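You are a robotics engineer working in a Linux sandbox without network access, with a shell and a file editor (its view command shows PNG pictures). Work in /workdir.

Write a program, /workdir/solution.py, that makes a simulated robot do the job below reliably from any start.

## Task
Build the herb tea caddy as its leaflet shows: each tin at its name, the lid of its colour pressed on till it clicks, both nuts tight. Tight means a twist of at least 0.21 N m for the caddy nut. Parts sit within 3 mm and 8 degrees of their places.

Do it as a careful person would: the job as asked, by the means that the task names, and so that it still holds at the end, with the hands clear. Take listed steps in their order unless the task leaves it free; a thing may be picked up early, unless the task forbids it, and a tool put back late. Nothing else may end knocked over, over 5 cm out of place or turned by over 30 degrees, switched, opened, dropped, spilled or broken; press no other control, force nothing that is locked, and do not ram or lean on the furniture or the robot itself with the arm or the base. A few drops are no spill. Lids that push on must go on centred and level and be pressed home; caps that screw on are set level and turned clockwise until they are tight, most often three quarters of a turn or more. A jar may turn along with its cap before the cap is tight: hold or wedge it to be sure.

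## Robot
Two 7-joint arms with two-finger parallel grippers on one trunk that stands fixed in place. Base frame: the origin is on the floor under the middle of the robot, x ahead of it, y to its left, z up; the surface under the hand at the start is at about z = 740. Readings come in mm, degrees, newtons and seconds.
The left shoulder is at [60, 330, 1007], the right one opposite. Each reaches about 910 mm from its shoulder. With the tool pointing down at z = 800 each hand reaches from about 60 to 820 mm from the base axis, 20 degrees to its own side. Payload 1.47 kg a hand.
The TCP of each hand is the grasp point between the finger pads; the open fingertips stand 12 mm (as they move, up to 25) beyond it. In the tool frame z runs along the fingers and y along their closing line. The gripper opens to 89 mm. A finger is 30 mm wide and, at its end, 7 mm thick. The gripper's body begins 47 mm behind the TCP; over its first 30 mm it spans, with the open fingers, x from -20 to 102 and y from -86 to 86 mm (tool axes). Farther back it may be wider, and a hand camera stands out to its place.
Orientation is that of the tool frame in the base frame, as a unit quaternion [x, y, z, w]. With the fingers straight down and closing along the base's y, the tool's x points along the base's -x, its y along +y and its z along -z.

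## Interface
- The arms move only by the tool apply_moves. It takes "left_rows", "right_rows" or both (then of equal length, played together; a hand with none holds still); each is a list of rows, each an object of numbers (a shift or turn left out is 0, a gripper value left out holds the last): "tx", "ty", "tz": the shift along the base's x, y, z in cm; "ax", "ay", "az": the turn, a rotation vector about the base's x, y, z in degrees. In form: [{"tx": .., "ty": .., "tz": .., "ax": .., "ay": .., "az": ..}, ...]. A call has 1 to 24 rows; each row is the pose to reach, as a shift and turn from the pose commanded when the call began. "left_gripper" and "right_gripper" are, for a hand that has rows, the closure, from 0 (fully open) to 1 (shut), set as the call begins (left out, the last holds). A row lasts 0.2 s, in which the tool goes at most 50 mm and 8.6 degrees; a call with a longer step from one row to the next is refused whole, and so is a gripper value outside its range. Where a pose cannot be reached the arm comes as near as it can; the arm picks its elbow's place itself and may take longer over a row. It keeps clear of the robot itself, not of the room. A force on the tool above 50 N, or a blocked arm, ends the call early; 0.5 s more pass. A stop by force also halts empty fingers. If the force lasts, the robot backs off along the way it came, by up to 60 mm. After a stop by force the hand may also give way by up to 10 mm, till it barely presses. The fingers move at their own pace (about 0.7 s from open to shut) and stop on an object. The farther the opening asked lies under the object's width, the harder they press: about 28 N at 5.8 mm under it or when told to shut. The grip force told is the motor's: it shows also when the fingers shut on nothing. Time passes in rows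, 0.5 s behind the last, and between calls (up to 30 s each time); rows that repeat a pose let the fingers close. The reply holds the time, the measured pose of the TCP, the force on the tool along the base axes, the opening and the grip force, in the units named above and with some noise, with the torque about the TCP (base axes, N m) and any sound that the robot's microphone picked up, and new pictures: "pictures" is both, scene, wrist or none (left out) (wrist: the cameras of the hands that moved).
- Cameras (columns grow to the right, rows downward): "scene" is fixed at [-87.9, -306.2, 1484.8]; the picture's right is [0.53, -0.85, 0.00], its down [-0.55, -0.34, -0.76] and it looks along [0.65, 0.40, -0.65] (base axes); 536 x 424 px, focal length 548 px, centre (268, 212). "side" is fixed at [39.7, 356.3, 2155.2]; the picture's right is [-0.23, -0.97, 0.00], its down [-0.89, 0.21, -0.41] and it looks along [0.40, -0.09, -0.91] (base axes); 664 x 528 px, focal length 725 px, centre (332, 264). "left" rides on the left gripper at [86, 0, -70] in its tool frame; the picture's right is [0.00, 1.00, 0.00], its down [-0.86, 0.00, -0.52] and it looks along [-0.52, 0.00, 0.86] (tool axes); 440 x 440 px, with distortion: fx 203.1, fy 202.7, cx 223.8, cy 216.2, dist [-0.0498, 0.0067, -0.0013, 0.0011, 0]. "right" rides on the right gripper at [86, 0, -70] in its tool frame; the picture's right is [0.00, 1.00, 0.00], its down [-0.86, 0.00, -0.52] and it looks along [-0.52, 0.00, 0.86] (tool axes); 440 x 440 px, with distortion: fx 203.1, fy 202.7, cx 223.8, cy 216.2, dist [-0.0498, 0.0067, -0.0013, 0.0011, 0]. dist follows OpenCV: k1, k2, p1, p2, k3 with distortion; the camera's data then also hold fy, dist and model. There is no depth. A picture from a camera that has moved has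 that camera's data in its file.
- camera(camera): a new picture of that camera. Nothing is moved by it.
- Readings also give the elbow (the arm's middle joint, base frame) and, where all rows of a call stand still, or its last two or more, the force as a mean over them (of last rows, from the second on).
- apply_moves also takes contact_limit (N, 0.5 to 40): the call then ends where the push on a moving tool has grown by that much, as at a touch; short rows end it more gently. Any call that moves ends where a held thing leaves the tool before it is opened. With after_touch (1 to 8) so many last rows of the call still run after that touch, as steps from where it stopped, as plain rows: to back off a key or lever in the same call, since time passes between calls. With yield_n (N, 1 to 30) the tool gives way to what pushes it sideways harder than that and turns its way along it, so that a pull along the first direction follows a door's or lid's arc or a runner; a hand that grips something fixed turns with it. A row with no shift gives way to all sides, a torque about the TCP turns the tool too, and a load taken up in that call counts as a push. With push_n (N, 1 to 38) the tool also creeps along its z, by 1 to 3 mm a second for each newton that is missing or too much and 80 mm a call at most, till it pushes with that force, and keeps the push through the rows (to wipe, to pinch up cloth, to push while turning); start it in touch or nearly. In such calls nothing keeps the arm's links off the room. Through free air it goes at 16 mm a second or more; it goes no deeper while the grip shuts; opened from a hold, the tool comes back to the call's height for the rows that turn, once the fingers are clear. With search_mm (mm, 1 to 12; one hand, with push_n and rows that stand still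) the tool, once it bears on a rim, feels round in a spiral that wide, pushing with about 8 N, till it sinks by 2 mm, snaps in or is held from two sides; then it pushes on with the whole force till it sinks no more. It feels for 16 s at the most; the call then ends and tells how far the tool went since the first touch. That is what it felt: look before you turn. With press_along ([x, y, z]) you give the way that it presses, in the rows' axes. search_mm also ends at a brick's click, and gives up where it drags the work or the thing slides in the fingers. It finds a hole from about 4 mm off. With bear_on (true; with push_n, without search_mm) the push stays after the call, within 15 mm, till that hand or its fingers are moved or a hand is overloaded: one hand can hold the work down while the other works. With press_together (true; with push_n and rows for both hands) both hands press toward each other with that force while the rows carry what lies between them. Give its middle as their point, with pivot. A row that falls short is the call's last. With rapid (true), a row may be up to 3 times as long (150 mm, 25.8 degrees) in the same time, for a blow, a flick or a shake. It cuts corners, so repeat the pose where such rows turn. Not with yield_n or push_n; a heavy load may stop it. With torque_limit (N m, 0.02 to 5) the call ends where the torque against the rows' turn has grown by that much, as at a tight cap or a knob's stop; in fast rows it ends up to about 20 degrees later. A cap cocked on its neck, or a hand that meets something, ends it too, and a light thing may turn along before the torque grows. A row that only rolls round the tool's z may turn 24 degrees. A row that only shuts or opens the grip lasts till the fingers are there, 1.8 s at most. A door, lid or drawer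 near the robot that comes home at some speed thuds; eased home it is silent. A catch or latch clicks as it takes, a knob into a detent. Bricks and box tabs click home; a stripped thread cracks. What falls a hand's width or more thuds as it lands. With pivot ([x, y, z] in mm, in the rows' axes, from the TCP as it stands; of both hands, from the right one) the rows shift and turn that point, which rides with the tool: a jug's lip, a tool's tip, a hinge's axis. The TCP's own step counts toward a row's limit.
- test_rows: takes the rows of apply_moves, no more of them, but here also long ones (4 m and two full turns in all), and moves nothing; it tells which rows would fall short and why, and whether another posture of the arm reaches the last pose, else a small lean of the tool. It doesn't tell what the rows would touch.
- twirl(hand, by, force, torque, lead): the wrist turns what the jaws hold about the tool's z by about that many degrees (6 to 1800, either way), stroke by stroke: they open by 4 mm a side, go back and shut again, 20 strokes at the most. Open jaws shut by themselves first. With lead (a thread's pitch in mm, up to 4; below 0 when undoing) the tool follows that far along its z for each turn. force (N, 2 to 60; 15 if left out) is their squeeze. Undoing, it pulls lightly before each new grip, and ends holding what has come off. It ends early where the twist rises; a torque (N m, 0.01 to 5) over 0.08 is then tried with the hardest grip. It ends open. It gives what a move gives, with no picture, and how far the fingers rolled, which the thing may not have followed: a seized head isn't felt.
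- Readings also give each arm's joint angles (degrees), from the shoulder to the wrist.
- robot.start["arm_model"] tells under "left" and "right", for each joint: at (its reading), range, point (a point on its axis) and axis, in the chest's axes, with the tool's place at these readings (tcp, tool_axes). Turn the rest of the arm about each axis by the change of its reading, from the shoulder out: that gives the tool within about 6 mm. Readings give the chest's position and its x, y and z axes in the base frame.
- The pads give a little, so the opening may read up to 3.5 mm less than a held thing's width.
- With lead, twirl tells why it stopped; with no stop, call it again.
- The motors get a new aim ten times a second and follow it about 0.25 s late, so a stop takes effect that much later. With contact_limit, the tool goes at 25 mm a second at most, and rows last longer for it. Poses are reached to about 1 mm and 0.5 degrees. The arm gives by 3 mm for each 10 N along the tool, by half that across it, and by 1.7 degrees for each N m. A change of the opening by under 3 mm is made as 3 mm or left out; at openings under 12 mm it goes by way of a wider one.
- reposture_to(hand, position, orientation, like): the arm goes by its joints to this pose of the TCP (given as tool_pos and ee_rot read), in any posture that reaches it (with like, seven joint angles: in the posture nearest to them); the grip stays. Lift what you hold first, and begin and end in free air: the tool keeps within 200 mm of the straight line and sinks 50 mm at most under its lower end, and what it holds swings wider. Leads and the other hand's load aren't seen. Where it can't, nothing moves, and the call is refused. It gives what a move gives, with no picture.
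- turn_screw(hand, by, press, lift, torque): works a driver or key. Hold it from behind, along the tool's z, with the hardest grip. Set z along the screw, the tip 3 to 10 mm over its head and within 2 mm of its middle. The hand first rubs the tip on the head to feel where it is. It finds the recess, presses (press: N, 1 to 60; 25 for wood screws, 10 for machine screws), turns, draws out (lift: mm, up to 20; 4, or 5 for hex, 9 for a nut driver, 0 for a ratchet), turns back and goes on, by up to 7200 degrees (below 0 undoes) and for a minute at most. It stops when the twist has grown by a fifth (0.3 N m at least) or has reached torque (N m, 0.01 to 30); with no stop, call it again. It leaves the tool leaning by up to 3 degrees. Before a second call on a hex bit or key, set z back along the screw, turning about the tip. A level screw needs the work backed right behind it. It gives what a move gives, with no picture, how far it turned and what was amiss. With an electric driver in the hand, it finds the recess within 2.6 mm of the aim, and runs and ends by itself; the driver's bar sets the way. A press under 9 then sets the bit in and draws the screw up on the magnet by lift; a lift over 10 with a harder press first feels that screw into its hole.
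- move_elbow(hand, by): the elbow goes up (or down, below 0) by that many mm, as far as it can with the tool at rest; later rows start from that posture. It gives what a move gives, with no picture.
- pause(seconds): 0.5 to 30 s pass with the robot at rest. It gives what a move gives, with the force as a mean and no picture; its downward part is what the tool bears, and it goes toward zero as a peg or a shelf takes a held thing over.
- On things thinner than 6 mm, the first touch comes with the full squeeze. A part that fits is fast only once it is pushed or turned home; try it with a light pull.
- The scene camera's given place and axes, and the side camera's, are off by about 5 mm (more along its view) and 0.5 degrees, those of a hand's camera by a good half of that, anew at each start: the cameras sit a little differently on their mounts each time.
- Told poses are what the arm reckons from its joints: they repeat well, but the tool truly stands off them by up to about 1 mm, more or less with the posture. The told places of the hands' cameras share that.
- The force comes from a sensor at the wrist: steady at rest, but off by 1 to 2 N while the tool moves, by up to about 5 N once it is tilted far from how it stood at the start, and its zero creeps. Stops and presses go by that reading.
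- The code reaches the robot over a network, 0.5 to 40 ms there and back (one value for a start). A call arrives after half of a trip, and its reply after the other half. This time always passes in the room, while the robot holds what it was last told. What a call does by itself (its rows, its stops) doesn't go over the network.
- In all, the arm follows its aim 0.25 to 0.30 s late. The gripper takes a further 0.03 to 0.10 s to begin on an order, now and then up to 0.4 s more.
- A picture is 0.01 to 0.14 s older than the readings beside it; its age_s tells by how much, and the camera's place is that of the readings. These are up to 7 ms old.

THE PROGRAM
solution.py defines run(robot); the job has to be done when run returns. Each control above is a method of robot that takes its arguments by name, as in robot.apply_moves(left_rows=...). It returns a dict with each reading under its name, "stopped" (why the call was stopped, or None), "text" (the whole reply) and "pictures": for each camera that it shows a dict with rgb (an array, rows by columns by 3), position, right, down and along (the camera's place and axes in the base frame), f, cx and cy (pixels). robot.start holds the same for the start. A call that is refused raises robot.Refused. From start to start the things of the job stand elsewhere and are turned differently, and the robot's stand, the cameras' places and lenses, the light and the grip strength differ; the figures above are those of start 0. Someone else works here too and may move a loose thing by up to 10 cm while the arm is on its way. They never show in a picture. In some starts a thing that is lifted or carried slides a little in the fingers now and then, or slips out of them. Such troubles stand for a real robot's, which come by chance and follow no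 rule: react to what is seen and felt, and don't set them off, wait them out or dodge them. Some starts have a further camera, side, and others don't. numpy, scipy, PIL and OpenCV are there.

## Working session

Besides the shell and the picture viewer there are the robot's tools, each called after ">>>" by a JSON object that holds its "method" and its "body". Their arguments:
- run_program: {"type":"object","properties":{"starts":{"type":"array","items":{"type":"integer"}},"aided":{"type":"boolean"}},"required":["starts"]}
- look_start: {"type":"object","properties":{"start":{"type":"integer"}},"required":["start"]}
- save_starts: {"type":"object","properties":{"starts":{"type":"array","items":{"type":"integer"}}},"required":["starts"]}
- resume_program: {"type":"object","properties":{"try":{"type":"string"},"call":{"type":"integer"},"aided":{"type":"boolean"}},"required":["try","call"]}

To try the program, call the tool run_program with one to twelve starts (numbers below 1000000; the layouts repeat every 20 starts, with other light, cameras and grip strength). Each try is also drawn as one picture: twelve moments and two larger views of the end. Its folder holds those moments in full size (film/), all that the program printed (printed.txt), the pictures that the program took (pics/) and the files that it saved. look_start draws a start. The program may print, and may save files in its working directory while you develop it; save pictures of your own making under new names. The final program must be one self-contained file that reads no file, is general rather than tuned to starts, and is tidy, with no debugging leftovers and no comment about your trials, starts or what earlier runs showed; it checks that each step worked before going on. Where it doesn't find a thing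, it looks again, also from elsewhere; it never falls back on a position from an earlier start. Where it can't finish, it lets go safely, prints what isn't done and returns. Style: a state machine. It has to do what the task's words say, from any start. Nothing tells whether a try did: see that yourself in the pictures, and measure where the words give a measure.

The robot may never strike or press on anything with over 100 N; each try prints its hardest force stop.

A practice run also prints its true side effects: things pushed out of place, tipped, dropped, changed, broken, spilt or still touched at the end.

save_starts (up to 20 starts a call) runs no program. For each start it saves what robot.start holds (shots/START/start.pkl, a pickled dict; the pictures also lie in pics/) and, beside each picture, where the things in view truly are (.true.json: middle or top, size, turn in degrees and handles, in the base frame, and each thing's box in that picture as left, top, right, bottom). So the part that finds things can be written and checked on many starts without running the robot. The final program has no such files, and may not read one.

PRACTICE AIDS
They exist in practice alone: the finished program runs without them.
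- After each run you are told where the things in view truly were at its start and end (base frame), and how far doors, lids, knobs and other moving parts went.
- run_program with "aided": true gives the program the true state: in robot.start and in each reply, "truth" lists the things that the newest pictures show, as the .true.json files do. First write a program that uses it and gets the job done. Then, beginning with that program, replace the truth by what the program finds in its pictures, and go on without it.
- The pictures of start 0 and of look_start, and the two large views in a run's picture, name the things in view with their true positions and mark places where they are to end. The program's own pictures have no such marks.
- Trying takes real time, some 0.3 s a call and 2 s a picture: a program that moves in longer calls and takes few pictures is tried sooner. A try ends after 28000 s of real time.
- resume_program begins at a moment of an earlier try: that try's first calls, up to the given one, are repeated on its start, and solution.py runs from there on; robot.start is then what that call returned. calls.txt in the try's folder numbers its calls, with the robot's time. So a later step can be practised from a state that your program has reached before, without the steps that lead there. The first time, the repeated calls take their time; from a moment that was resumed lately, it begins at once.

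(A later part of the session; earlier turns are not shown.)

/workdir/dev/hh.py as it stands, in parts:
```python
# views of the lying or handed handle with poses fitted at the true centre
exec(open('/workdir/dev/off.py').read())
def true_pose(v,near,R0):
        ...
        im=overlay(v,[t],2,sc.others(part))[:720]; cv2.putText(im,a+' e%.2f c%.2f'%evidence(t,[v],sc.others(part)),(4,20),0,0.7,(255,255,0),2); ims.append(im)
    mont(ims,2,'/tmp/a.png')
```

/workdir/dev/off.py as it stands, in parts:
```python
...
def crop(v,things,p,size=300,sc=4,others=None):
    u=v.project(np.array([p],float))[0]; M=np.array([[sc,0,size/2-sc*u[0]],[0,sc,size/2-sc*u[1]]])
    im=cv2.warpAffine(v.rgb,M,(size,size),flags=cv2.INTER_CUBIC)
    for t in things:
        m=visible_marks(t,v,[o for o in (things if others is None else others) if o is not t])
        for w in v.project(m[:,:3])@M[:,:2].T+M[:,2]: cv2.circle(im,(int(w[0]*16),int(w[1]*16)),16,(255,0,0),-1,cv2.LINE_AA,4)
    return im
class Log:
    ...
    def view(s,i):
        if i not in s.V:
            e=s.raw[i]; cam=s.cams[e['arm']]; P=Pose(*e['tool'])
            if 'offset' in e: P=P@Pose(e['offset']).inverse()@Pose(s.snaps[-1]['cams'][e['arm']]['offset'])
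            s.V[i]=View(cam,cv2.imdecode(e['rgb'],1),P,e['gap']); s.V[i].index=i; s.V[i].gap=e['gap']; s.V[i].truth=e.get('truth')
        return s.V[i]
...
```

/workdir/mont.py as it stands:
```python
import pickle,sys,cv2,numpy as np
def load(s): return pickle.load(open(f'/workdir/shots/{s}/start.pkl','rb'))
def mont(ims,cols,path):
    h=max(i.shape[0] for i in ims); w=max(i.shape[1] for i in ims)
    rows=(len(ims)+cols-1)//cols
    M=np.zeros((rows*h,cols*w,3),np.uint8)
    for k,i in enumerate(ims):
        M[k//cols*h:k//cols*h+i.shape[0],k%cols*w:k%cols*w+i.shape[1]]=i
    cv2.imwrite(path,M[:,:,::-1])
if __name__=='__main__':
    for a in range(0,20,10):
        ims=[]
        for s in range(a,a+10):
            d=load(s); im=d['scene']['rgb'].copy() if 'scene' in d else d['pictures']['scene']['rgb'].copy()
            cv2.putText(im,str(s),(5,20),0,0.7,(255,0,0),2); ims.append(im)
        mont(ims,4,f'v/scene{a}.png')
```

```bash
cd /workdir && W=200 ./lg 045_start220 'DROPPING handle' 400 | awk '/LOCATE: first nut/{exit} {print}' | grep -v "true box" | head -150
```

```text
DROPPING handle [8.0 2.1 150.8|0.1/3.6]
#976 l n2 {gr0.64} -> [561.6 242.4 947.4|18.2/3.4] F[-0.1, 1.0, -0.6] T0.02 g32.1/0 
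#977 l n2 {gr1.0} -> [561.6 242.4 947.4|18.2/3.4] F[-0.1, 1.0, -0.6] T0.02 g0.0/21 
!!TROUBLE dropped
handle: dropped
RECOVER: handle  (t 2122)
#978 l n2 {gr0.91} -> [561.6 242.4 947.4|18.2/3.4] F[-0.1, 0.9, -0.5] T0.03 g8.1/0 
#979 l n2  -> [561.6 242.4 947.4|18.2/3.4] F[-0.1, 0.9, -0.6] T0.03 g8.1/0 
SEARCH: handle  (t 2124)
#980 l n21 {gr0.0} -> [537.3 198.8 960.5|-120.0/0.3] F[0.2, 1.0, -0.5] T0.03 g88.8/0 
#982 l n17 {gr0.0} -> [611.9 234.3 960.1|-10.0/0.3] F[-0.2, 1.2, -0.3] T0.03 g88.8/0 
#984 l n17 {gr0.0} -> [554.0 291.5 960.2|99.9/0.2] F[0.2, 1.3, 0.0] T0.03 g88.8/0 
refit box v237(3) ok e0.95 c0.82 d[ 0.5 -0.4  0. ] r[ 0. -0.  0.] -> [555.5 237.7 789.7|18.1/0.0]
find handle e0.74 c0.81 [610.8 109.1 748.8|-150.4/102.7] 30s
NEAR true handle at box [  20.2 -177.9  -32.7] tilt 101 yaw -151 found
LOCATE: handle  (t 2137)
plan handle right tool [574.4 79.6 766.5|29.6/0.0] tw171 slack62 pitch103 gap36 spot None 0.1s
#986 l n11  -> [299.2 520.7 1060.0|38.5/0.2] F[0.1, 1.3, -0.6] T0.02 g88.8/0 
#987 r n0 {'hand': 'right', 'by': 300} -> [299.7 -519.9 1060.4|-38.2/0.2] F[0.5, -0.4, 1.5] T0.02 g38.3/0 right hand out of reach, approached as far as the arm can: row 1
#988 r n0 {'hand': 'right', 'position': [580.0, -330.1, 1006.9], 'like': [0, 20, 0, 95, 0, 65, 0], 'orientation': [1.0, -6.123233995736766e-17, 0.0, 0.0]} -> [580.7 -329.2 1006.0|0.2/0.2] F[0.2, -0.3,
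#989 r n18 {gr0.0} -> [613.7 101.6 870.6|119.1/0.1] F[0.2, -0.5, 1.0] T0.02 g88.8/0 
#991 r n16 {gr0.6} -> [573.7 79.3 837.4|29.4/0.4] F[0.7, -0.8, 1.1] T0.02 g35.6/0 
refit handle v239(5) ok e0.66 c0.66 d[-0.2  0.2  0.5] r[0.8 0.3 0.1] -> [610.6 109.3 749.3|-150.3/101.9]
true handle d[ 0.5 -0.6  0.8] tilt1(101) yaw0.7 
refit handle v239(1) ok e0.74 c0.67 d[-0.3 -0.1 -0. ] r[ 0. -0. -0.] -> [610.4 109.1 749.3|-150.3/101.9]
true handle d[ 0.2 -0.7  0.8] tilt1(101) yaw0.7 
flip? handle as is e0.50 c0.69 flipped e0.22 c0.69 
PICK: handle  (t 2180)
#993 r n4  -> [573.9 78.8 807.3|29.4/0.7] F[0.3, -0.5, 1.5] T0.02 g35.6/0 
#994 r n11 {cl4} -> [573.7 78.7 767.3|29.4/0.7] F[0.8, -0.6, 1.2] T0.02 g35.6/0 
refit handle v240(6) ok e0.40 c0.56 d[0.2 0.3 0.5] r[0.3 0.1 0.1] -> [610.6 109.5 749.8|-150.3/101.6]
true handle d[ 0.4 -0.4  1. ] tilt1(101) yaw0.7 
refit handle v240(1) ok e0.64 c0.59 d[-0.  -0.6  0. ] r[-0.   0.  -1.1] -> [610.5 108.9 749.8|-151.4/101.6]
true handle d[-0.3 -1.4  1. ] tilt1(101) yaw-0.4 
#996 r n2 {gr1.0} -> [574.1 79.1 769.7|29.3/0.3] F[0.2, -1.0, 4.4] T-0.05 g18.1/28 
LIFT: handle  (t 2186)
#997 r n2  -> [574.6 78.7 775.1|29.3/0.2] F[0.0, -1.5, 5.5] T-0.05 g16.5/28 
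#998 r n7  -> [574.1 79.1 837.2|29.4/0.8] F[0.6, -0.8, 0.3] T0.01 g15.9/28 
CARRY: handle  (t 2189)
HOLD_OUT: handle  (t 2189)
refit handle v241(1) FAIL e0.04 c0.62 d[0. 0. 0.] r[0. 0. 0.] -> [611.0 109.0 819.6|-151.4/101.5]
true handle d[-0.7  0.7  6.8] tilt11(90) yaw-0.4 MISS
#1000 r n15  -> [513.3 -18.9 904.0|0.6/53.0] F[0.6, -0.5, 1.5] T0.09 g0.0/23 row 14 the held thing left the tool; the commanded pose is now the measured one
!!TROUBLE the handle left the fingers
handle: the handle left the fingers
RECOVER: handle  (t 2192)
#1001 r n2 {gr0.91} -> [513.5 -19.1 904.1|0.5/52.8] F[0.5, -0.7, 1.2] T0.08 g8.1/0 
#1002 r n2  -> [513.5 -19.1 904.0|0.5/52.8] F[0.8, -0.6, 1.3] T0.10 g8.1/0 
SEARCH: handle  (t 2195)
#1003 r n16 {gr0.0} -> [572.4 -54.6 959.7|-77.1/0.2] F[0.6, -0.4, 1.5] T0.01 g88.3/0 
#1005 r n17 {gr0.0} -> [602.9 20.6 959.7|32.9/0.1] F[0.5, -0.5, 1.6] T0.01 g88.3/0 
#1007 r n17 {gr0.0} -> [521.3 24.8 960.0|142.8/0.2] F[1.0, -0.6, 1.4] T0.01 g88.3/0 
refit box v244(3) ok e0.62 c0.73 d[-0.2  0.4  0. ] r[-0.   0.   0.2] -> [555.2 238.1 789.7|18.3/0.0]
find handle e0.47 c0.84 [504.2 107.1 748.4|21.1/103.8] 25s
NEAR true handle at box [ -89.5 -101.1   -8.7] tilt 180 yaw -160 NEARMISS
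oracle [502.7 114.9 742.4|-159.9/179.3] e0.67 c0.77
LOCATE: handle  (t 2206)
plan handle right tool [458.9 99.0 768.3|20.1/0.8] tw153 slack136 pitch179 gap36 spot None 0.2s
#1009 r n6 {gr0.0} -> [502.2 115.0 870.0|108.1/0.1] F[0.3, -0.9, 1.7] T0.02 g88.3/0 
#1011 r n16 {gr0.6} -> [457.6 99.5 838.5|20.2/0.9] F[0.4, -0.7, 1.5] T0.02 g35.6/0 
refit handle v246(5) ok e0.63 c0.83 d[ 0.2  0.2 -0.2] r[-0.1  0.2  0.1] -> [502.9 115.1 742.2|-159.8/179.5]
true handle d[0.6 0.9 2.2] tilt-0(180) yaw0.2 
refit handle v246(1) ok e0.64 c0.82 d[-0.1  0.   0. ] r[-0.  0.  0.] -> [502.8 115.1 742.2|-159.8/179.5]
true handle d[0.5 1.  2.2] tilt-0(180) yaw0.2 
flip? handle as is e0.65 c0.72 flipped e0.39 c0.74 
PICK: handle  (t 2239)
#1013 r n4  -> [458.9 99.7 808.2|20.2/0.9] F[0.4, -0.6, 1.9] T0.02 g35.6/0 
#1014 r n11 {cl4} -> [459.0 99.0 768.0|20.2/0.9] F[0.2, -0.8, 2.0] T0.02 g35.6/0 
refit handle v247(6) ok e0.41 c0.70 d[ 0.2 -0.1 -0. ] r[-0.1 -0.  -0. ] -> [503.0 115.0 742.2|-159.8/179.5]
true handle d[0.6 0.9 2.2] tilt-0(180) yaw0.2 
refit handle v247(1) ok e0.57 c0.71 d[10.5  3.7 -0. ] r[ 0.  -0.   0.1] -> [513.4 118.7 742.2|-159.7/179.5]
true handle d[11.1  4.6  2.2] tilt-0(180) yaw0.3 MISS
#1016 r n5 {cl4} -> [470.0 102.5 768.2|20.2/0.9] F[0.3, -0.7, 1.8] T0.02 g35.6/0 
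#1017 r n2 {gr1.0} -> [470.0 102.5 768.3|20.2/0.9] F[0.6, -0.5, 1.8] T0.02 g18.1/28 
LIFT: handle  (t 2246)
#1018 r n2  -> [469.8 102.3 773.1|20.2/0.8] F[0.4, -0.7, 0.6] T0.01 g18.1/28 
#1019 r n7  -> [469.7 103.4 838.3|20.2/0.8] F[0.4, -0.4, 0.6] T0.01 g18.1/28 
CARRY: handle  (t 2249)
HOLD_OUT: handle  (t 2249)
refit handle v248(1) ok e0.78 c0.79 d[0.1 0.6 3.1] r[-0.1 -0.9  0.2] -> [513.6 118.6 809.1|-159.9/179.4]
true handle d[12.   4.8 -0.9] tilt-1(180) yaw0.1 MISS
#1021 r n22  -> [548.1 -28.9 874.6|-1.7/90.4] F[0.8, -0.7, 0.3] T0.16 g18.1/28 
LOCATE: handle  (t 2255)
plan handle left tool [560.2 7.4 919.4|2.4/90.4] tw138 slack208 pitch0 gap38 spot None 0.0s
#1022 l n0 {'hand': 'left', 'by': 300} -> [300.4 519.7 1059.9|38.4/0.3] F[-0.2, 1.0, -0.5] T0.03 g88.8/0 left hand out of reach, approached as far as the arm can: row 1
#1023 l n0 {'hand': 'left', 'position': [580.0, 329.9, 1006.9], 'like': [0, 20, 0, 95, 0, 65, 0], 'orientation': [1.0, -6.123233995736766e-17, 0.0, 0.0]} -> [579.5 331.3 1007.2|-0.0/0.2] F[0.1, 1.2, -
#1024 l n18 {gr0.57} -> [559.7 75.6 917.9|1.5/90.3] F[-0.5, 0.4, 0.0] T0.10 g37.5/0 
refit handle v249(1) ok e0.54 c0.58 d[-0.6 -1.3 -1.7] r[ 1.1 -0.1 -1. ] -> [559.7 -0.9 917.7|177.1/89.3]
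true handle d[2.4 2.1 8.2] tilt-1(90) yaw-1.9 MISS
PICK: handle  (t 2264)
#1026 l n4  -> [560.2 46.1 918.5|-1.9/89.6] F[-0.2, 0.3, -0.7] T0.04 g37.5/0 
#1027 l n11 {cl4} -> [560.0 6.2 918.5|-1.9/89.6] F[-0.6, 0.3, -0.3] T0.11 g37.5/0 
refit handle v250(1) ok e0.56 c0.47 d[-0.6 -1.8 -2.9] r[0.2 0.1 0.1] -> [559.0 -2.7 914.7|176.3/89.1]
true handle d[1.8 0.3 5.1] tilt-1(90) yaw-2.7 MISS
#1029 l n2 {cl4} -> [559.0 4.8 915.1|-1.9/89.6] F[-0.3, 0.4, -0.5] T0.06 g37.5/0 
#1030 l n2 {gr1.0} -> [559.0 4.8 915.2|-2.6/89.4] F[-0.5, 0.7, -0.4] T-0.08 g18.1/28 
TAKE_OVER: handle  (t 2270)
#1031 r n2 {gr0.62} -> [548.1 -29.1 874.8|-1.7/90.4] F[0.9, -0.7, 1.2] T0.18 g34.3/0 
#1032 r n7  -> [547.7 -99.5 874.3|-2.0/90.4] F[0.5, -0.6, 1.6] T0.12 g34.3/0 
#1033 r n22  -> [309.9 -503.2 1053.7|-32.4/3.9] F[0.4, -0.5, 1.5] T0.01 g34.3/0 
#1034 r n2  -> [299.6 -519.9 1060.0|-38.1/0.3] F[0.4, -0.4, 1.4] T0.01 g34.3/0 
CARRY: handle  (t 2279)
AIM: handle  (t 2279)
#1035 l n22  -> [555.5 238.7 935.5|17.9/0.7] F[-0.1, 1.1, -1.2] T0.03 g18.1/29 
#1036 l n3  -> [555.4 238.7 924.0|18.5/0.7] F[-0.6, 1.3, -1.1] T0.02 g18.1/27 
refit handle v251(1) ok e0.63 c0.56 d[-0.2 -0.  -0. ] r[ 0.  -0.3 -0. ] -> [555.0 238.6 916.5|-161.4/0.1]
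true handle d[4.9 1.5 0.5] tilt-1(1) yaw0.6 MISS
refit box v251(1) ok e0.87 c0.77 d[ 0.  -0.6  0. ] r[-0.   0.  -0.1] -> [555.3 237.5 789.7|18.2/0.0]
INSERT: handle  (t 2286)
#1038 l n4  -> [555.8 237.7 912.3|18.5/0.7] F[-0.1, 1.1, -1.2] T0.03 g18.1/28 
#1039 l n19 {cl3} -> [555.6 237.6 899.8|18.4/0.4] F[0.3, 1.5, -0.3] T0.02 g18.1/28 row 9 TOUCH
#1040 l n2 {'push_n': 2} -> [555.6 237.6 899.8|18.4/0.4] F[-0.2, 1.6, -0.2] T0.00 g18.1/28 
#1041 l n7 {'push_n': 2} -> [556.3 237.3 899.2|17.9/0.3] F[0.2, 0.6, 1.5] T0.07 g18.1/28 
#1042 l n7 {'push_n': 2} -> [556.6 237.6 899.1|18.5/0.5] F[-0.2, 0.7, 0.1] T0.08 g18.1/28 
#1043 l n7 {'push_n': 2} -> [557.2 237.4 898.8|17.8/0.6] F[-0.9, 0.6, 2.4] T0.00 g18.1/28 
#1044 l n7 {'push_n': 2} -> [557.0 237.4 898.8|17.7/0.7] F[-0.1, -0.2, 1.8] T0.00 g18.1/28 
#1045 l n7 {'push_n': 2} -> [557.4 238.3 898.7|18.4/0.7] F[0.2, 0.6, 0.0] T0.02 g18.1/28 
#1046 l n7 {'push_n': 2} -> [557.8 238.2 898.7|18.2/0.7] F[0.1, 0.7, 0.2] T0.00 g18.1/28 
!!TROUBLE it does not go in
handle: it does not go in
RECOVER: handle  (t 2302)
#1047 l n2  -> [557.2 238.8 919.9|18.3/0.7] F[-0.1, 1.0, -1.0] T0.02 g18.1/27 
SET_ASIDE: handle  (t 2303)
AIM: handle  (t 2303)
#1048 l n10  -> [556.5 69.3 899.5|-0.1/0.7] F[0.3, 1.2, -1.1] T0.02 g18.1/28 
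refit handle v252(1) ok e0.51 c0.60 d[0.1 0.  0.3] r[-0.  -0.3  0. ] -> [556.2 69.3 891.7|179.9/0.4]
true handle d[ 4.9  0.3 -0.3] tilt0(0) yaw-0.1 MISS
SET_DOWN: handle  (t 2306)
#1050 l n3  -> [556.6 69.8 854.7|-0.1/1.2] F[0.4, 1.1, -0.9] T0.04 g18.1/28 
#1051 l n15 {cl3} -> [557.1 70.1 829.9|-0.1/0.9] F[0.4, 1.2, -0.4] T0.03 g18.1/28 row 13 TOUCH
#1052 l n2 {gr0.57} -> [557.1 70.1 829.9|-0.1/0.9] F[0.3, 1.2, 0.2] T0.02 g38.3/0 
#1053 l n7  -> [556.4 69.6 899.8|-0.1/0.9] F[0.2, 1.6, -0.1] T0.01 g38.3/0 
refit handle v253(1) ok e0.85 c0.72 d[-4.   0.5  0. ] r[-0.  -0.  -0.2] -> [552.6 70.4 822.0|179.8/0.0]
true handle d[1.6 0.4 0. ] tilt0(0) yaw-0.2 
CHOOSE: handle  (t 2313)
LOCATE: handle  (t 2313)
plan handle left tool [552.6 70.4 829.0|-0.2/0.0] tw208 slack158 pitch0 gap38 spot None 0.0s
#1055 l n2 {gr0.57} -> [553.0 70.6 899.1|-0.1/0.2] F[0.2, 0.9, -0.2] T0.02 g38.3/0 
refit handle v254(1) ok e0.86 c0.70 d[0.3 0.1 0. ] r[-0.  -0.  -0.1] -> [553.0 70.5 822.0|179.7/0.0]
true handle d[2.  0.5 0. ] tilt0(0) yaw-0.3 
handle: it has been taken up too often
GIVE_UP: handle  (t 2314)
#1057 l n2 {gr0.43} -> [553.0 70.6 899.0|-0.1/0.2] F[0.3, 0.9, -0.2] T0.02 g50.5/0 
#1058 l n7  -> [552.4 71.1 969.2|-0.1/0.2] F[-0.1, 1.2, -0.2] T0.02 g50.5/0 
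FINISH: handle  (t 2318)
CHOOSE: handle  (t 2318)
```

```bash
cd /workdir && for s in 220 223 237 224; do echo == $s; W=200 ./lg 045_start$s 'DROPPING first nut' 400 | awk '/LOCATE: second nut/{exit} /TIGHTEN/{exit} {print}' | grep -v "true box\|refit box\|^#.*gr0.0\|'hand'" | head -60; done
```

```text
== 220
DROPPING first nut [125.9 0.3 77.8|179.9/7.1]
#1070 l n2 {gr0.53} -> [673.0 276.4 881.5|18.2/7.5] F[-0.1, 1.3, -0.2] T0.00 g42.1/0 
#1071 l n2 {gr1.0} -> [673.0 276.4 881.5|18.2/7.5] F[-0.1, 1.1, -0.1] T0.01 g0.0/22 
!!TROUBLE dropped
first nut: dropped
RECOVER: first nut  (t 2337)
#1072 l n2 {gr0.91} -> [673.0 276.4 881.5|18.2/7.5] F[0.0, 1.2, -0.2] T0.01 g8.1/0 
#1073 l n2  -> [672.6 275.1 885.9|18.3/7.4] F[-0.1, 1.0, 0.0] T0.00 g8.1/0 
SEARCH: first nut  (t 2339)
find first nut e0.84 c0.88 [729.9 256.4 755.4|-9.6/5.0] 7s
find blue lid e0.78 c0.88 [766.2 183.8 741.1|-13.3/171.6] 14s
LOCATE: first nut  (t 2352)
plan first nut left tool [731.1 256.2 769.7|-9.6/5.0] tw177 slack23 pitch0 gap47 spot None 0.1s
#1082 l n16 {gr0.47} -> [736.6 255.5 839.6|-9.4/4.9] F[0.6, 0.8, 0.4] T0.04 g47.5/0 
refit first nut v261(5) ok e0.91 c0.78 d[ 0.2  0.2 -0.7] r[-0.5 -4.7  0.1] -> [730.1 256.5 754.6|-9.5/0.3]
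refit first nut v261(1) ok e0.91 c0.79 d[-0.3  0.   0. ] r[-0.  0.  0.] -> [729.9 256.5 754.0|-9.5/0.3]
flip? first nut as is e0.92 c0.85 flipped e0.78 c0.86 
plan first nut left tool [729.9 256.5 768.4|-24.5/0.3] tw162 slack45 pitch0 gap47 spot None 0.1s
#1084 l n8 {gr0.47} -> [730.2 255.7 838.2|-24.4/0.3] F[0.3, 0.9, 0.2] T0.02 g47.5/0 
refit first nut v262(6) ok e0.86 c0.88 d[ 0.3 -0.1  0.4] r[-0.2  0.5  0. ] -> [730.2 256.5 754.4|-9.5/0.7]
refit first nut v262(1) ok e0.87 c0.87 d[0.1 0.  0. ] r[-0.  0.  0.] -> [730.3 256.5 754.1|-9.5/0.7]
flip? first nut as is e0.92 c0.82 flipped e0.79 c0.83 
PICK: first nut  (t 2381)
#1086 l n4  -> [731.1 257.1 808.8|-24.4/0.7] F[0.5, 0.8, -0.1] T0.02 g47.5/0 
#1087 l n11 {cl4} -> [730.7 256.9 768.0|-24.4/0.7] F[0.2, 1.1, 0.1] T0.03 g47.5/0 
refit first nut v263(7) ok e0.78 c0.58 d[-0.1 -0.   0.5] r[ 0.4  0.2 -0. ] -> [730.2 256.5 754.6|-9.5/1.0]
refit first nut v263(1) ok e0.72 c0.58 d[-0.5  0.2  0. ] r[-0.  0.  0.] -> [729.7 256.7 754.1|-9.5/1.0]
#1089 l n2 {gr1.0} -> [730.9 256.9 768.5|-24.4/0.7] F[0.5, 1.0, -0.1] T0.03 g27.5/28 
LIFT: first nut  (t 2387)
#1090 l n2  -> [730.8 256.6 773.4|-24.4/0.7] F[-0.2, 0.9, -0.5] T0.03 g27.5/29 
#1091 l n7  -> [730.6 256.2 838.6|-24.4/0.7] F[0.4, 0.8, -0.1] T0.03 g0.0/23 row 7 the held thing left the tool; the commanded pose is now the measured one
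!!TROUBLE the first nut left the fingers
first nut: the first nut left the fingers
RECOVER: first nut  (t 2390)
#1092 l n2 {gr0.91} -> [730.7 256.2 838.7|-24.4/0.7] F[0.3, 0.8, 0.0] T0.03 g8.1/0 
#1093 l n3  -> [731.0 256.2 885.4|-24.4/0.6] F[0.1, 0.9, -0.2] T0.02 g8.1/0 
SEARCH: first nut  (t 2392)
find first nut e0.89 c0.92 [735.7 303.0 751.8|-0.2/5.7] 6s
LOCATE: first nut  (t 2404)
plan first nut left tool [735.6 304.4 766.1|-90.2/5.7] tw92 slack46 pitch0 gap47 spot None 0.2s
#1102 l n16 {gr0.47} -> [735.0 310.6 835.3|-90.3/6.0] F[0.7, 1.0, -0.2] T0.01 g47.2/0 
refit first nut v268(5) ok e0.81 c0.66 d[ 0.1  0.1 -1.1] r[ 5.  -0.7  0. ] -> [735.8 303.2 750.7|-0.2/1.2]
refit first nut v268(1) ok e0.82 c0.61 d[-0.  -1.4 -0. ] r[-0.  0. -0.] -> [735.8 301.7 754.2|-0.2/1.2]
flip? first nut as is e0.71 c0.66 flipped e0.89 c0.71 
plan first nut left tool [735.5 301.9 768.6|-30.2/1.2] tw152 slack48 pitch0 gap47 spot None 0.0s
#1104 l n14 {gr0.47} -> [734.3 303.2 838.1|-30.4/1.1] F[0.2, 1.4, 0.1] T0.03 g47.2/0 
refit first nut v269(6) ok e0.85 c0.68 d[ 0.1  1.5 -3.7] r[1.  1.5 0. ] -> [735.9 303.3 750.4|-0.2/0.6]
refit first nut v269(1) ok e0.87 c0.62 d[ 1.8 -0.7 -0. ] r[-0.  0.  0.] -> [737.8 302.5 754.1|-0.2/0.6]
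flip? first nut as is e0.60 c0.60 flipped e0.92 c0.65 FLIPPED
plan first nut left tool [737.9 302.4 775.1|-0.2/0.6] tw182 slack39 pitch180 gap36 spot None 0.0s
#1108 l n16 {gr0.59} -> [738.6 301.5 845.0|-0.2/0.7] F[0.1, 1.1, 0.1] T0.02 g35.6/0 
refit first nut v271(8) ok e0.81 c0.72 d[-2.1  0.7  1.3] r[0.1 1.6 0.1] -> [735.6 303.4 741.4|-0.2/177.9]
refit first nut v271(1) ok e0.83 c0.74 d[-0.6 -0.3  0. ] r[-0.  0.  0.] -> [735.0 303.0 740.5|-0.2/177.9]
flip? first nut as is e0.85 c0.84 flipped e0.83 c0.86 FLIPPED
!!TROUBLE it does not show clearly
first nut: it does not show clearly
RECOVER: first nut  (t 2431)
#1110 l n2  -> [738.4 301.0 885.8|-0.2/0.6] F[0.2, 0.9, -0.2] T0.02 g35.6/0 
SEARCH: first nut  (t 2432)
find first nut e0.88 c0.87 [735.7 303.2 750.5|-0.4/3.1] 6s
== 223
DROPPING first nut [125.6 -2.2 61.3|0.1/4.2]
#831 l n2 {gr0.53} -> [434.0 269.0 865.0|-11.0/4.4] F[-0.8, -0.9, -0.2] T-0.01 g42.0/0 stops so far: 1
#832 l n2 {gr1.0} -> [434.0 269.0 865.0|-11.0/4.4] F[-0.9, -1.0, -0.2] T-0.01 g0.0/16 stops so far: 1
!!TROUBLE dropped
first nut: dropped
RECOVER: first nut  (t 1734)
#833 l n2 {gr0.91} -> [434.0 269.0 865.0|-11.0/4.4] F[-1.0, -0.9, -0.2] T-0.01 g8.1/0 stops so far: 1
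#834 l n2  -> [433.0 267.8 885.7|-11.0/4.4] F[-1.0, -0.6, -0.4] T-0.01 g8.1/0 stops so far: 1
SEARCH: first nut  (t 1736)
find first nut e0.90 c0.80 [429.6 293.9 740.8|36.8/177.8] 11s
LOCATE: first nut  (t 1748)
plan first nut left tool [428.6 295.5 777.7|-68.3/5.9] tw117 slack362 pitch172 gap28 spot None 1.6s
#843 l n16 {gr0.68} -> [424.5 302.2 847.3|-68.4/5.9] F[-0.9, -0.7, -0.3] T0.01 g28.5/0 stops so far: 1
refit first nut v182(5) FAIL e0.00 c0.00 d[0. 0. 0.] r[0. 0. 0.] -> [429.6 293.9 740.8|36.8/177.8]
refit first nut v182(1) ok e0.66 c0.00 d[-7.4 -2.6  0. ] r[ 0. -0. -0.] -> [422.2 291.3 740.5|36.8/177.8]
flip? first nut as is e0.66 c0.00 flipped e0.63 c0.00 
plan first nut left tool [420.4 292.5 777.4|126.7/6.2] tw313 slack378 pitch172 gap36 spot None 1.9s
#845 l n22 {gr0.59} -> [417.4 298.7 871.2|71.0/6.2] F[-1.0, -0.9, -0.1] T0.02 g36.3/0 stops so far: 1
#846 l n11 {gr0.59} -> [414.5 297.4 847.3|126.3/6.2] F[-1.0, -1.0, 0.2] T0.01 g36.3/0 stops so far: 1
refit first nut v183(1) ok e0.80 c0.58 d[7.8 2.3 0. ] r[ 0. -0. -0.] -> [430.0 293.6 740.5|36.8/177.8]
flip? first nut as is e0.80 c0.58 flipped e0.73 c0.55 
plan first nut NONE
DRAG: first nut  (t 1777)
refit first nut v184(1) ok e0.81 c0.28 d[-0.7  0.4 -0. ] r[-0.  0.  0.] -> [429.3 294.0 740.5|36.8/177.8]
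#851 l n2 {gr1.0} -> [403.4 305.0 845.6|-4.3/14.9] F[-1.1, -0.7, 0.2] T0.01 g0.0/22 stops so far: 1
#852 l n3  -> [414.0 304.3 802.4|-4.3/14.9] F[-0.9, -0.8, -0.1] T0.01 g0.0/22 stops so far: 1
#853 l n15 {cl2.5} -> [420.8 303.7 777.6|-4.3/14.9] F[-1.2, -0.6, 0.2] T0.01 g0.0/22 stops so far: 1|row 12 TOUCH
#854 l n13 {'push_n': 4} -> [410.0 346.2 767.5|-4.3/15.0] F[-0.7, -3.1, 3.6] T0.03 g0.0/23 stops so far: 1
#855 l n7  -> [391.2 349.1 834.4|-4.3/14.9] F[-0.8, -0.5, -0.3] T0.01 g0.0/23 stops so far: 1
SEARCH: first nut  (t 1797)
#856 l n10  -> [299.5 520.2 1060.9|38.5/0.2] F[-1.3, -0.9, -0.2] T0.00 g0.0/22 stops so far: 1
#861 l n22  -> [299.7 521.8 1060.4|38.7/0.3] F[-1.3, -1.1, -0.2] T0.00 g88.8/0 stops so far: 1
#862 l n1  -> [301.1 519.3 1060.4|38.1/0.2] F[-0.7, -0.8, -0.1] T0.00 g88.8/0 stops so far: 1
find first nut e0.80 c0.56 [432.2 294.2 743.9|15.9/159.0] 19s
LOCATE: first nut  (t 1820)
plan first nut NONE
DRAG: first nut  (t 1820)
#869 l n12  -> [300.2 521.0 1060.4|38.6/0.3] F[-1.0, -0.7, 0.3] T-0.01 g88.8/0 stops so far: 1
refit first nut v188(4) ok e0.84 c0.88 d[-0.5 -1.5 -2.9] r[-24.6   6.2  -1.2] -> [431.7 292.7 741.1|17.4/174.0]
refit first nut v188(1) ok e0.80 c0.87 d[ 0.  -0.2 -0. ] r[-0.   0.1 -0. ] -> [431.7 292.5 741.4|17.4/174.0]
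#874 l n2 {gr1.0} -> [380.7 306.5 841.4|18.3/30.3] F[-1.1, -0.8, -0.2] T0.04 g0.0/22 stops so far: 1
#875 l n3  -> [403.6 305.7 799.8|18.3/30.3] F[-1.3, -0.6, 0.0] T0.03 g0.0/22 stops so far: 1
#876 l n15 {cl2.5} -> [417.0 304.3 776.9|18.3/30.3] F[-1.2, -0.5, -0.2] T0.02 g0.0/23 stops so far: 1|row 13 TOUCH
#877 l n18 {'push_n': 4} -> [398.3 372.3 768.7|18.4/30.4] F[-1.4, -3.2, 4.2] T0.05 g0.0/22 stops so far: 1
#878 l n7  -> [363.1 374.5 828.4|18.3/30.0] F[-1.0, -0.7, -0.2] T0.04 g0.0/22 stops so far: 1
SEARCH: first nut  (t 1863)
#879 l n11  -> [299.4 520.1 1060.6|38.1/0.2] F[-1.2, -0.8, -0.4] T0.00 g0.0/22 stops so far: 1
#884 l n22  -> [300.2 519.9 1060.3|38.2/0.3] F[-1.2, -0.6, -0.2] T-0.01 g88.8/0 stops so far: 1
find first nut e0.79 c0.84 [650.6 203.6 828.3|42.4/101.1] 14s
find second nut e0.90 c0.67 [455.4 420.5 762.0|-0.7/4.9] 17s
LOCATE: first nut  (t 1887)
plan first nut left tool [643.6 185.9 839.7|-169.1/62.3] tw46 slack115 pitch45 gap34 spot [636.1 86.8 754.0|180.0/0.0] 0.5s
#891 l n12  -> [299.1 520.4 1060.4|38.6/0.4] F[-1.4, -0.1, -0.1] T0.00 g88.8/0 stops so far: 1
#896 l n19 {gr0.61} -> [618.0 128.9 871.8|-169.0/62.3] F[-1.7, -0.5, -0.6] T-0.17 g34.5/0 stops so far: 1
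refit first nut v193(5) FAIL e0.34 c0.00 d[0. 0. 0.] r[0. 0. 0.] -> [650.6 203.6 828.3|42.4/101.1]
refit first nut v193(1) ok e0.49 c0.01 d[-15. -16.   0.] r[-0.3 -0.3  2.2] -> [635.6 187.6 828.3|42.4/101.1]
flip? first nut as is e0.49 c0.01 flipped e0.46 c0.01 
plan first nut left tool [629.2 169.7 839.8|-166.5/62.1] tw51 slack109 pitch45 gap47 spot [636.1 86.8 754.0|180.0/0.0] 0.2s
#898 l n6 {gr0.47} -> [605.8 112.4 872.4|-166.4/62.1] F[-1.4, -0.6, -0.1] T-0.13 g47.7/0 stops so far: 1
refit first nut v194(1) ok e0.51 c0.00 d[ 1.3 -4.6  0. ] r[-0.2 -0.2  1.2] -> [636.9 183.0 828.3|42.4/101.1]
== 237
DROPPING first nut [63.6 -38.5 122.5|-0.2/4.5]
#733 l n2 {gr0.54} -> [454.5 168.5 926.9|56.0/3.9] F[0.5, -0.1, 0.9] T0.00 g41.2/0 
#734 l n2 {gr1.0} -> [454.4 168.5 926.9|56.0/3.9] F[0.6, -0.1, 1.2] T0.00 g0.0/15 
!!TROUBLE dropped
first nut: dropped
RECOVER: first nut  (t 1368)
#735 l n2 {gr0.91} -> [454.4 168.5 926.9|56.0/3.9] F[0.5, -0.1, 1.2] T0.01 g7.9/0 
#736 l n2  -> [454.4 168.5 926.9|56.0/3.9] F[0.5, -0.2, 1.1] T0.01 g7.9/0 
SEARCH: first nut  (t 1370)
find first nut e0.73 c0.87 [570.1 204.1 802.0|171.2/114.3] 29s
LOCATE: first nut  (t 1385)
plan first nut NONE
!!TROUBLE there is no way to take it
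first nut: there is no way to take it
RECOVER: first nut  (t 1385)
#744 l n2  -> [455.6 219.4 960.4|87.9/0.1] F[0.5, -0.7, 1.1] T0.00 g88.7/0 
SEARCH: first nut  (t 1416)
find first nut e0.89 c0.56 [453.9 179.0 831.7|-0.7/1.4] 26s
LOCATE: first nut  (t 1431)
plan first nut left tool [454.2 178.9 846.0|-15.7/1.4] tw185 slack281 pitch0 gap47 spot None 0.2s
#752 l n18 {gr0.47} -> [455.9 178.4 916.5|-15.8/1.3] F[0.7, -0.1, 1.3] T0.00 g47.5/0 
refit first nut v171(4) ok e0.74 c0.45 d[-0.  -0.1  0. ] r[0.1 0.2 0. ] -> [453.8 178.9 831.7|-0.7/1.6]
refit first nut v171(1) ok e0.79 c0.46 d[-0.1 -0.1  0. ] r[-0.  0.  0.] -> [453.8 178.8 831.7|-0.7/1.6]
flip? first nut as is e0.84 c0.53 flipped e0.64 c0.45 
PICK: first nut  (t 1462)
#754 l n4  -> [454.2 178.7 885.7|-15.7/1.3] F[0.7, -0.4, 1.2] T0.01 g47.5/0 
#755 l n11 {cl4} -> [454.0 178.2 845.8|-15.6/1.7] F[0.6, 0.1, 1.1] T0.01 g47.5/0 
refit first nut v172(5) FAIL e0.00 c0.00 d[0. 0. 0.] r[0. 0. 0.] -> [453.8 178.8 831.7|-0.7/1.6]
refit first nut v172(1) FAIL e0.00 c0.00 d[0. 0. 0.] r[0. 0. 0.] -> [453.8 178.8 831.7|-0.7/1.6]
!!TROUBLE it is not between the fingers
first nut: it is not between the fingers
RECOVER: first nut  (t 1466)
#757 l n2  -> [455.4 178.4 883.7|-15.6/1.6] F[0.9, -0.4, 1.0] T0.00 g47.5/0 
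SEARCH: first nut  (t 1467)
find first nut e0.74 c0.73 [606.0 206.5 801.5|-67.8/59.4] 31s
SEARCH: first nut  (t 1479)
find first nut e0.85 c0.98 [528.5 437.1 769.0|0.7/169.5] 9s
SEARCH: first nut  (t 1524)
find first nut e0.79 c0.90 [597.6 209.3 804.3|-47.6/66.0] 15s
SEARCH: first nut  (t 1548)
find first nut e0.77 c0.86 [564.0 210.0 805.5|-72.6/72.7] 14s
LOCATE: first nut  (t 1579)
plan first nut NONE
!!TROUBLE there is no way to take it
first nut: there is no way to take it
GIVE_UP: first nut  (t 1579)
#786 l n7  -> [585.6 263.0 1030.7|97.9/0.0] F[1.1, -0.4, 0.9] T0.01 g88.7/0 
FINISH: first nut  (t 1599)
CHOOSE: first nut  (t 1599)
== 224
DROPPING first nut [131.2 -2.1 77.2|0.3/7.8]
#785 l n2 {gr0.53} -> [423.3 234.1 880.6|-8.5/7.7] F[-0.6, 0.2, 0.0] T-0.01 g42.1/0 heard: thud, thud
#786 l n2 {gr1.0} -> [423.3 234.1 880.6|-8.5/7.7] F[-0.4, 0.4, -0.2] T-0.01 g0.0/15 
!!TROUBLE dropped
first nut: dropped
RECOVER: first nut  (t 1528)
#787 l n2 {gr0.91} -> [423.3 234.1 880.6|-8.5/7.7] F[-0.6, 0.4, 0.2] T-0.01 g8.1/0 
#788 l n2  -> [422.7 234.8 886.5|-8.5/7.7] F[-0.2, 0.3, 0.0] T-0.02 g8.1/0 
SEARCH: first nut  (t 1530)
#791 l n22  -> [307.1 492.6 1051.8|24.7/0.2] F[-0.7, 0.2, 0.2] T-0.02 g88.8/0 
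#792 l n3  -> [300.6 520.0 1060.3|38.3/0.2] F[-0.3, -0.2, 0.1] T-0.03 g88.8/0 
find first nut e0.72 c0.79 [614.5 137.6 801.4|-9.8/47.7] 22s
SEARCH: first nut  (t 1549)
#799 l n10  -> [299.4 520.8 1060.0|38.4/0.3] F[-0.7, -0.1, 0.1] T-0.02 g88.8/0 
find first nut e0.59 c0.89 [611.3 179.6 823.1|-1.2/124.3] 28s
LOCATE: first nut  (t 1589)
plan first nut NONE
DRAG: first nut  (t 1589)
#808 l n13  -> [299.2 520.7 1060.6|38.3/0.2] F[-0.2, 0.0, 0.2] T-0.01 g88.8/0 
refit first nut v182(4) ok e0.32 c1.00 d[-3.2  2.9 -4.9] r[-3.3  1.3 -2.7] -> [608.2 182.5 818.1|-3.1/121.2]
refit first nut v182(1) ok e0.50 c0.97 d[-1.4  2.   0. ] r[-0.   4.6 -7.6] -> [606.7 184.5 818.1|-10.6/121.2]
#813 r n2 {gr1.0} -> [582.9 145.0 921.8|-1.9/30.1] F[-0.3, 0.6, -0.4] T-0.04 g0.0/22 
#814 r n3  -> [596.5 165.9 877.6|-1.9/30.1] F[-0.4, 0.3, -0.2] T-0.02 g0.0/23 
#815 r n15 {cl2.5} -> [609.4 178.2 846.5|-1.9/30.1] F[-0.7, 0.1, 0.0] T-0.03 g0.0/23 row 15 TOUCH
#816 r n22 {'push_n': 4} -> [670.0 110.5 818.4|-1.9/30.1] F[-0.8, 0.6, -0.4] T-0.05 g0.0/23 
#817 r n2 {'push_n': 4} -> [676.1 104.4 842.1|-1.9/30.1] F[-0.8, 0.3, -0.7] T-0.04 g0.0/23 
#818 r n7  -> [650.4 80.6 902.0|-1.9/30.1] F[-0.7, 0.5, -0.9] T-0.06 g0.0/23 
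SEARCH: first nut  (t 1644)
#819 r n19  -> [300.2 -520.4 1059.5|-38.3/0.2] F[-0.4, 0.5, -0.4] T0.03 g0.0/23 
find first nut e0.70 c0.78 [615.7 132.7 802.3|-143.3/60.4] 28s
LOCATE: first nut  (t 1666)
plan first nut left tool [609.9 128.5 823.4|-84.4/21.0] tw114 slack164 pitch45 gap47 spot [529.8 45.8 763.0|180.0/0.0] 1.7s
#830 l n15 {gr0.47} -> [592.4 110.3 888.8|-84.5/20.9] F[-0.5, 0.3, 0.2] T-0.06 g47.2/0 
refit first nut v187(5) ok e0.52 c0.67 d[-1.  -0.3 -0.8] r[ 0.6 -0.3 -0.4] -> [614.7 132.4 801.6|-144.0/61.0]
refit first nut v187(1) ok e0.51 c0.67 d[-0.1  0.4 -0. ] r[-0. -0. -0.] -> [614.6 132.8 801.6|-144.0/61.0]
flip? first nut as is e0.52 c0.75 flipped e0.53 c0.53 
PICK: first nut  (t 1702)
#832 l n4  -> [598.0 117.9 859.7|-84.8/21.3] F[-0.7, 0.5, 0.5] T-0.07 g47.2/0 
#833 l n11 {cl4} -> [609.2 128.2 822.7|-84.8/21.8] F[-0.6, 0.0, 0.4] T-0.05 g47.2/0 
refit first nut v188(6) FAIL e0.25 c0.51 d[0. 0. 0.] r[0. 0. 0.] -> [614.6 132.8 801.6|-144.0/61.0]
refit first nut v188(1) ok e0.47 c0.50 d[-3.7 10.5  0. ] r[-0.2 -1.2 -2.2] -> [610.9 143.3 801.6|-145.2/61.0]
#835 l n5 {cl4} -> [604.6 138.3 823.5|-84.7/21.7] F[-0.9, -1.4, 2.5] T-0.05 g47.2/0 
#836 l n2 {gr1.0} -> [603.9 133.7 824.2|-85.1/21.4] F[-1.6, -6.5, 2.8] T-0.09 g0.0/22 
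!!TROUBLE the fingers shut to 0 mm
first nut: the fingers shut to 0 mm
RECOVER: first nut  (t 1710)
#837 l n2 {gr0.91} -> [603.2 133.2 824.5|-85.1/21.4] F[-0.7, -1.0, 0.9] T-0.06 g8.1/0 
#838 l n3  -> [587.6 122.9 882.8|-84.6/21.7] F[-0.5, 0.4, 0.3] T-0.06 g8.1/0 
SEARCH: first nut  (t 1713)
find first nut e0.61 c0.74 [610.6 193.2 827.8|76.6/73.2] 25s
LOCATE: first nut  (t 1723)
plan first nut NONE
DRAG: first nut  (t 1723)
#845 l n13  -> [299.7 520.0 1060.2|38.5/0.3] F[-0.4, 0.1, 0.4] T-0.02 g88.8/0 
refit first nut v192(4) ok e0.46 c0.92 d[-0.1 -0.3  0.9] r[ 1.2 -0.  -0.4] -> [610.5 192.9 828.7|76.9/72.0]
refit first nut v192(1) ok e0.46 c0.92 d[0. 0. 0.] r[0. 0. 0.] -> [610.5 192.9 828.7|76.9/72.0]
#850 r n2 {gr1.0} -> [588.2 158.6 932.0|1.6/15.3] F[-0.6, 0.5, -0.4] T0.00 g0.0/23 
#851 r n3  -> [597.1 166.6 889.4|1.6/15.3] F[-0.7, 0.1, -1.0] T0.00 g0.0/23 
#852 r n15 {cl2.5} -> [605.0 173.4 853.3|1.6/15.3] F[-0.4, -0.1, -0.6] T0.01 g0.0/23 
#853 r n7  -> [591.2 161.1 922.0|1.6/15.3] F[-0.3, 0.5, -0.7] T0.00 g0.0/22 
```

```bash
cd /workdir && cat > /tmp/n1.py <<'EOF'
exec(open('/workdir/dev/off.py').read())
ims=[]
for run,idx,p in (('045_start220',(264,265,266,267,268,269,270,271),(735.7,303.2,748)),('045_start220',(260,261,262,263),(730,256.5,750)),('045_start223',(178,179,180,181,182,183),(429.6,293.9,748)),('045_start237',(167,168,169,170,171,172),(453.8,178.8,826))):
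    L=Log(run)
    for i in idx:
        im=crop(L.view(i),[],p,200,3.5); cv2.putText(im,'%s:%d'%(run[-3:],i),(4,16),0,0.5,(255,255,0),2); ims.append(im)
mont(ims,8,'/tmp/a.png')
EOF
python /tmp/n1.py; W=200 ./lg 045_start220 'first nut: it does not show' 400 | awk '/LOCATE: second nut/{exit} /TIGHTEN/{exit} {print}' | grep -v "true box\|refit box\|^#" | head -60
```

```text
first nut: it does not show clearly
RECOVER: first nut  (t 2431)
SEARCH: first nut  (t 2432)
find first nut e0.88 c0.87 [735.7 303.2 750.5|-0.4/3.1] 6s
LOCATE: first nut  (t 2444)
plan first nut left tool [735.2 302.5 764.9|59.6/3.1] tw242 slack51 pitch0 gap47 spot None 0.2s
refit first nut v275(4) ok e0.76 c0.94 d[ 0.2 -0.1 -0.3] r[-0.9  3.3  0.1] -> [735.9 303.1 750.3|-0.3/2.2]
refit first nut v275(1) ok e0.64 c0.89 d[ 1.3  1.4 -0. ] r[ 0. -0. -0.] -> [737.1 304.5 754.3|-0.3/2.2]
flip? first nut as is e0.54 c0.87 flipped e0.84 c0.95 FLIPPED
plan first nut left tool [737.7 303.9 775.3|-0.3/2.2] tw182 slack35 pitch180 gap36 spot None 0.0s
refit first nut v277(6) ok e0.84 c0.73 d[-1.2 -1.7  0.9] r[-1.   0.3  0.1] -> [735.5 303.2 741.2|-0.3/178.1]
refit first nut v277(1) ok e0.88 c0.75 d[-0.4  0.4  0. ] r[-0.  0.  0.] -> [735.1 303.6 740.5|-0.3/178.1]
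flip? first nut as is e0.86 c0.82 flipped e0.83 c0.86 
PICK: first nut  (t 2459)
refit first nut v278(7) ok e0.69 c0.52 d[ 0.4 -0.5  0.8] r[-0.1  0.1  0. ] -> [735.5 303.2 741.3|-0.3/178.0]
refit first nut v278(1) ok e0.76 c0.53 d[-0.8 -0.3  0. ] r[ 0. -0. -0.] -> [734.7 302.9 740.5|-0.3/178.0]
LIFT: first nut  (t 2466)
CARRY: first nut  (t 2469)
HOLD_OUT: first nut  (t 2469)
refit first nut v279(1) ok e0.84 c0.64 d[-0.  -0.   0.5] r[-0.  0. -0.] -> [735.1 303.4 810.5|-0.4/177.6]
LOCATE: first nut  (t 2474)
plan first nut right tool [559.8 -13.8 920.5|0.0/90.0] tw178 slack207 pitch0 gap47 spot None 0.0s
refit first nut v280(1) ok e0.78 c0.49 d[-0.2 -3.4 -1.9] r[-3.   0.  -0.4] -> [559.6 -2.8 918.7|10.4/87.0]
plan first nut right tool [559.5 -17.2 919.4|86.8/87.0] tw237 slack211 pitch0 gap47 spot None 0.0s
refit first nut v281(1) ok e0.68 c0.43 d[-0.1 -0.2  1.1] r[-0.6  0.  -0.3] -> [559.4 -3.0 919.8|12.2/86.5]
PICK: first nut  (t 2485)
refit first nut v282(1) ok e0.78 c0.30 d[-0.   0.3 -0.1] r[ 3.5 -0.1 -1.6] -> [559.4 -2.7 919.6|-2.1/90.0]
TAKE_OVER: first nut  (t 2491)
CARRY: first nut  (t 2499)
SET_ASIDE: first nut  (t 2499)
AIM: first nut  (t 2499)
refit first nut v283(1) ok e0.77 c0.69 d[0.  0.  0.4] r[-0. -0.  0.] -> [534.3 -2.1 832.1|179.8/0.1]
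SET_DOWN: first nut  (t 2504)
refit first nut v284(1) ok e0.88 c0.96 d[-2.  -0.6  0. ] r[-0.  0. -0.] -> [532.2 -3.2 763.0|180.0/0.0]
CHOOSE: first nut  (t 2512)
LOCATE: first nut  (t 2512)
plan first nut left tool [532.2 -3.2 777.4|-60.0/0.0] tw155 slack142 pitch0 gap47 spot None 0.1s
refit first nut v285(1) ok e0.82 c0.88 d[ 1.4 -0.6  0. ] r[ 0.  0. -0.] -> [533.6 -3.8 763.0|-180.0/0.0]
flip? first nut as is e0.82 c0.88 flipped e0.68 c0.91 
PICK: first nut  (t 2524)
refit first nut v286(1) ok e0.71 c0.68 d[-0.1  0.4  0. ] r[ 0.  0. -0.] -> [533.5 -3.4 763.0|-180.0/0.0]
LIFT: first nut  (t 2530)
CARRY: first nut  (t 2533)
AIM: first nut  (t 2533)
refit first nut v287(1) ok e0.70 c0.51 d[-0.   0.  -1.9] r[ 0.  0. -0.] -> [672.2 275.8 844.4|-161.8/0.3]
INSERT: first nut  (t 2537)
START_NUT: first nut  (t 2542)
```

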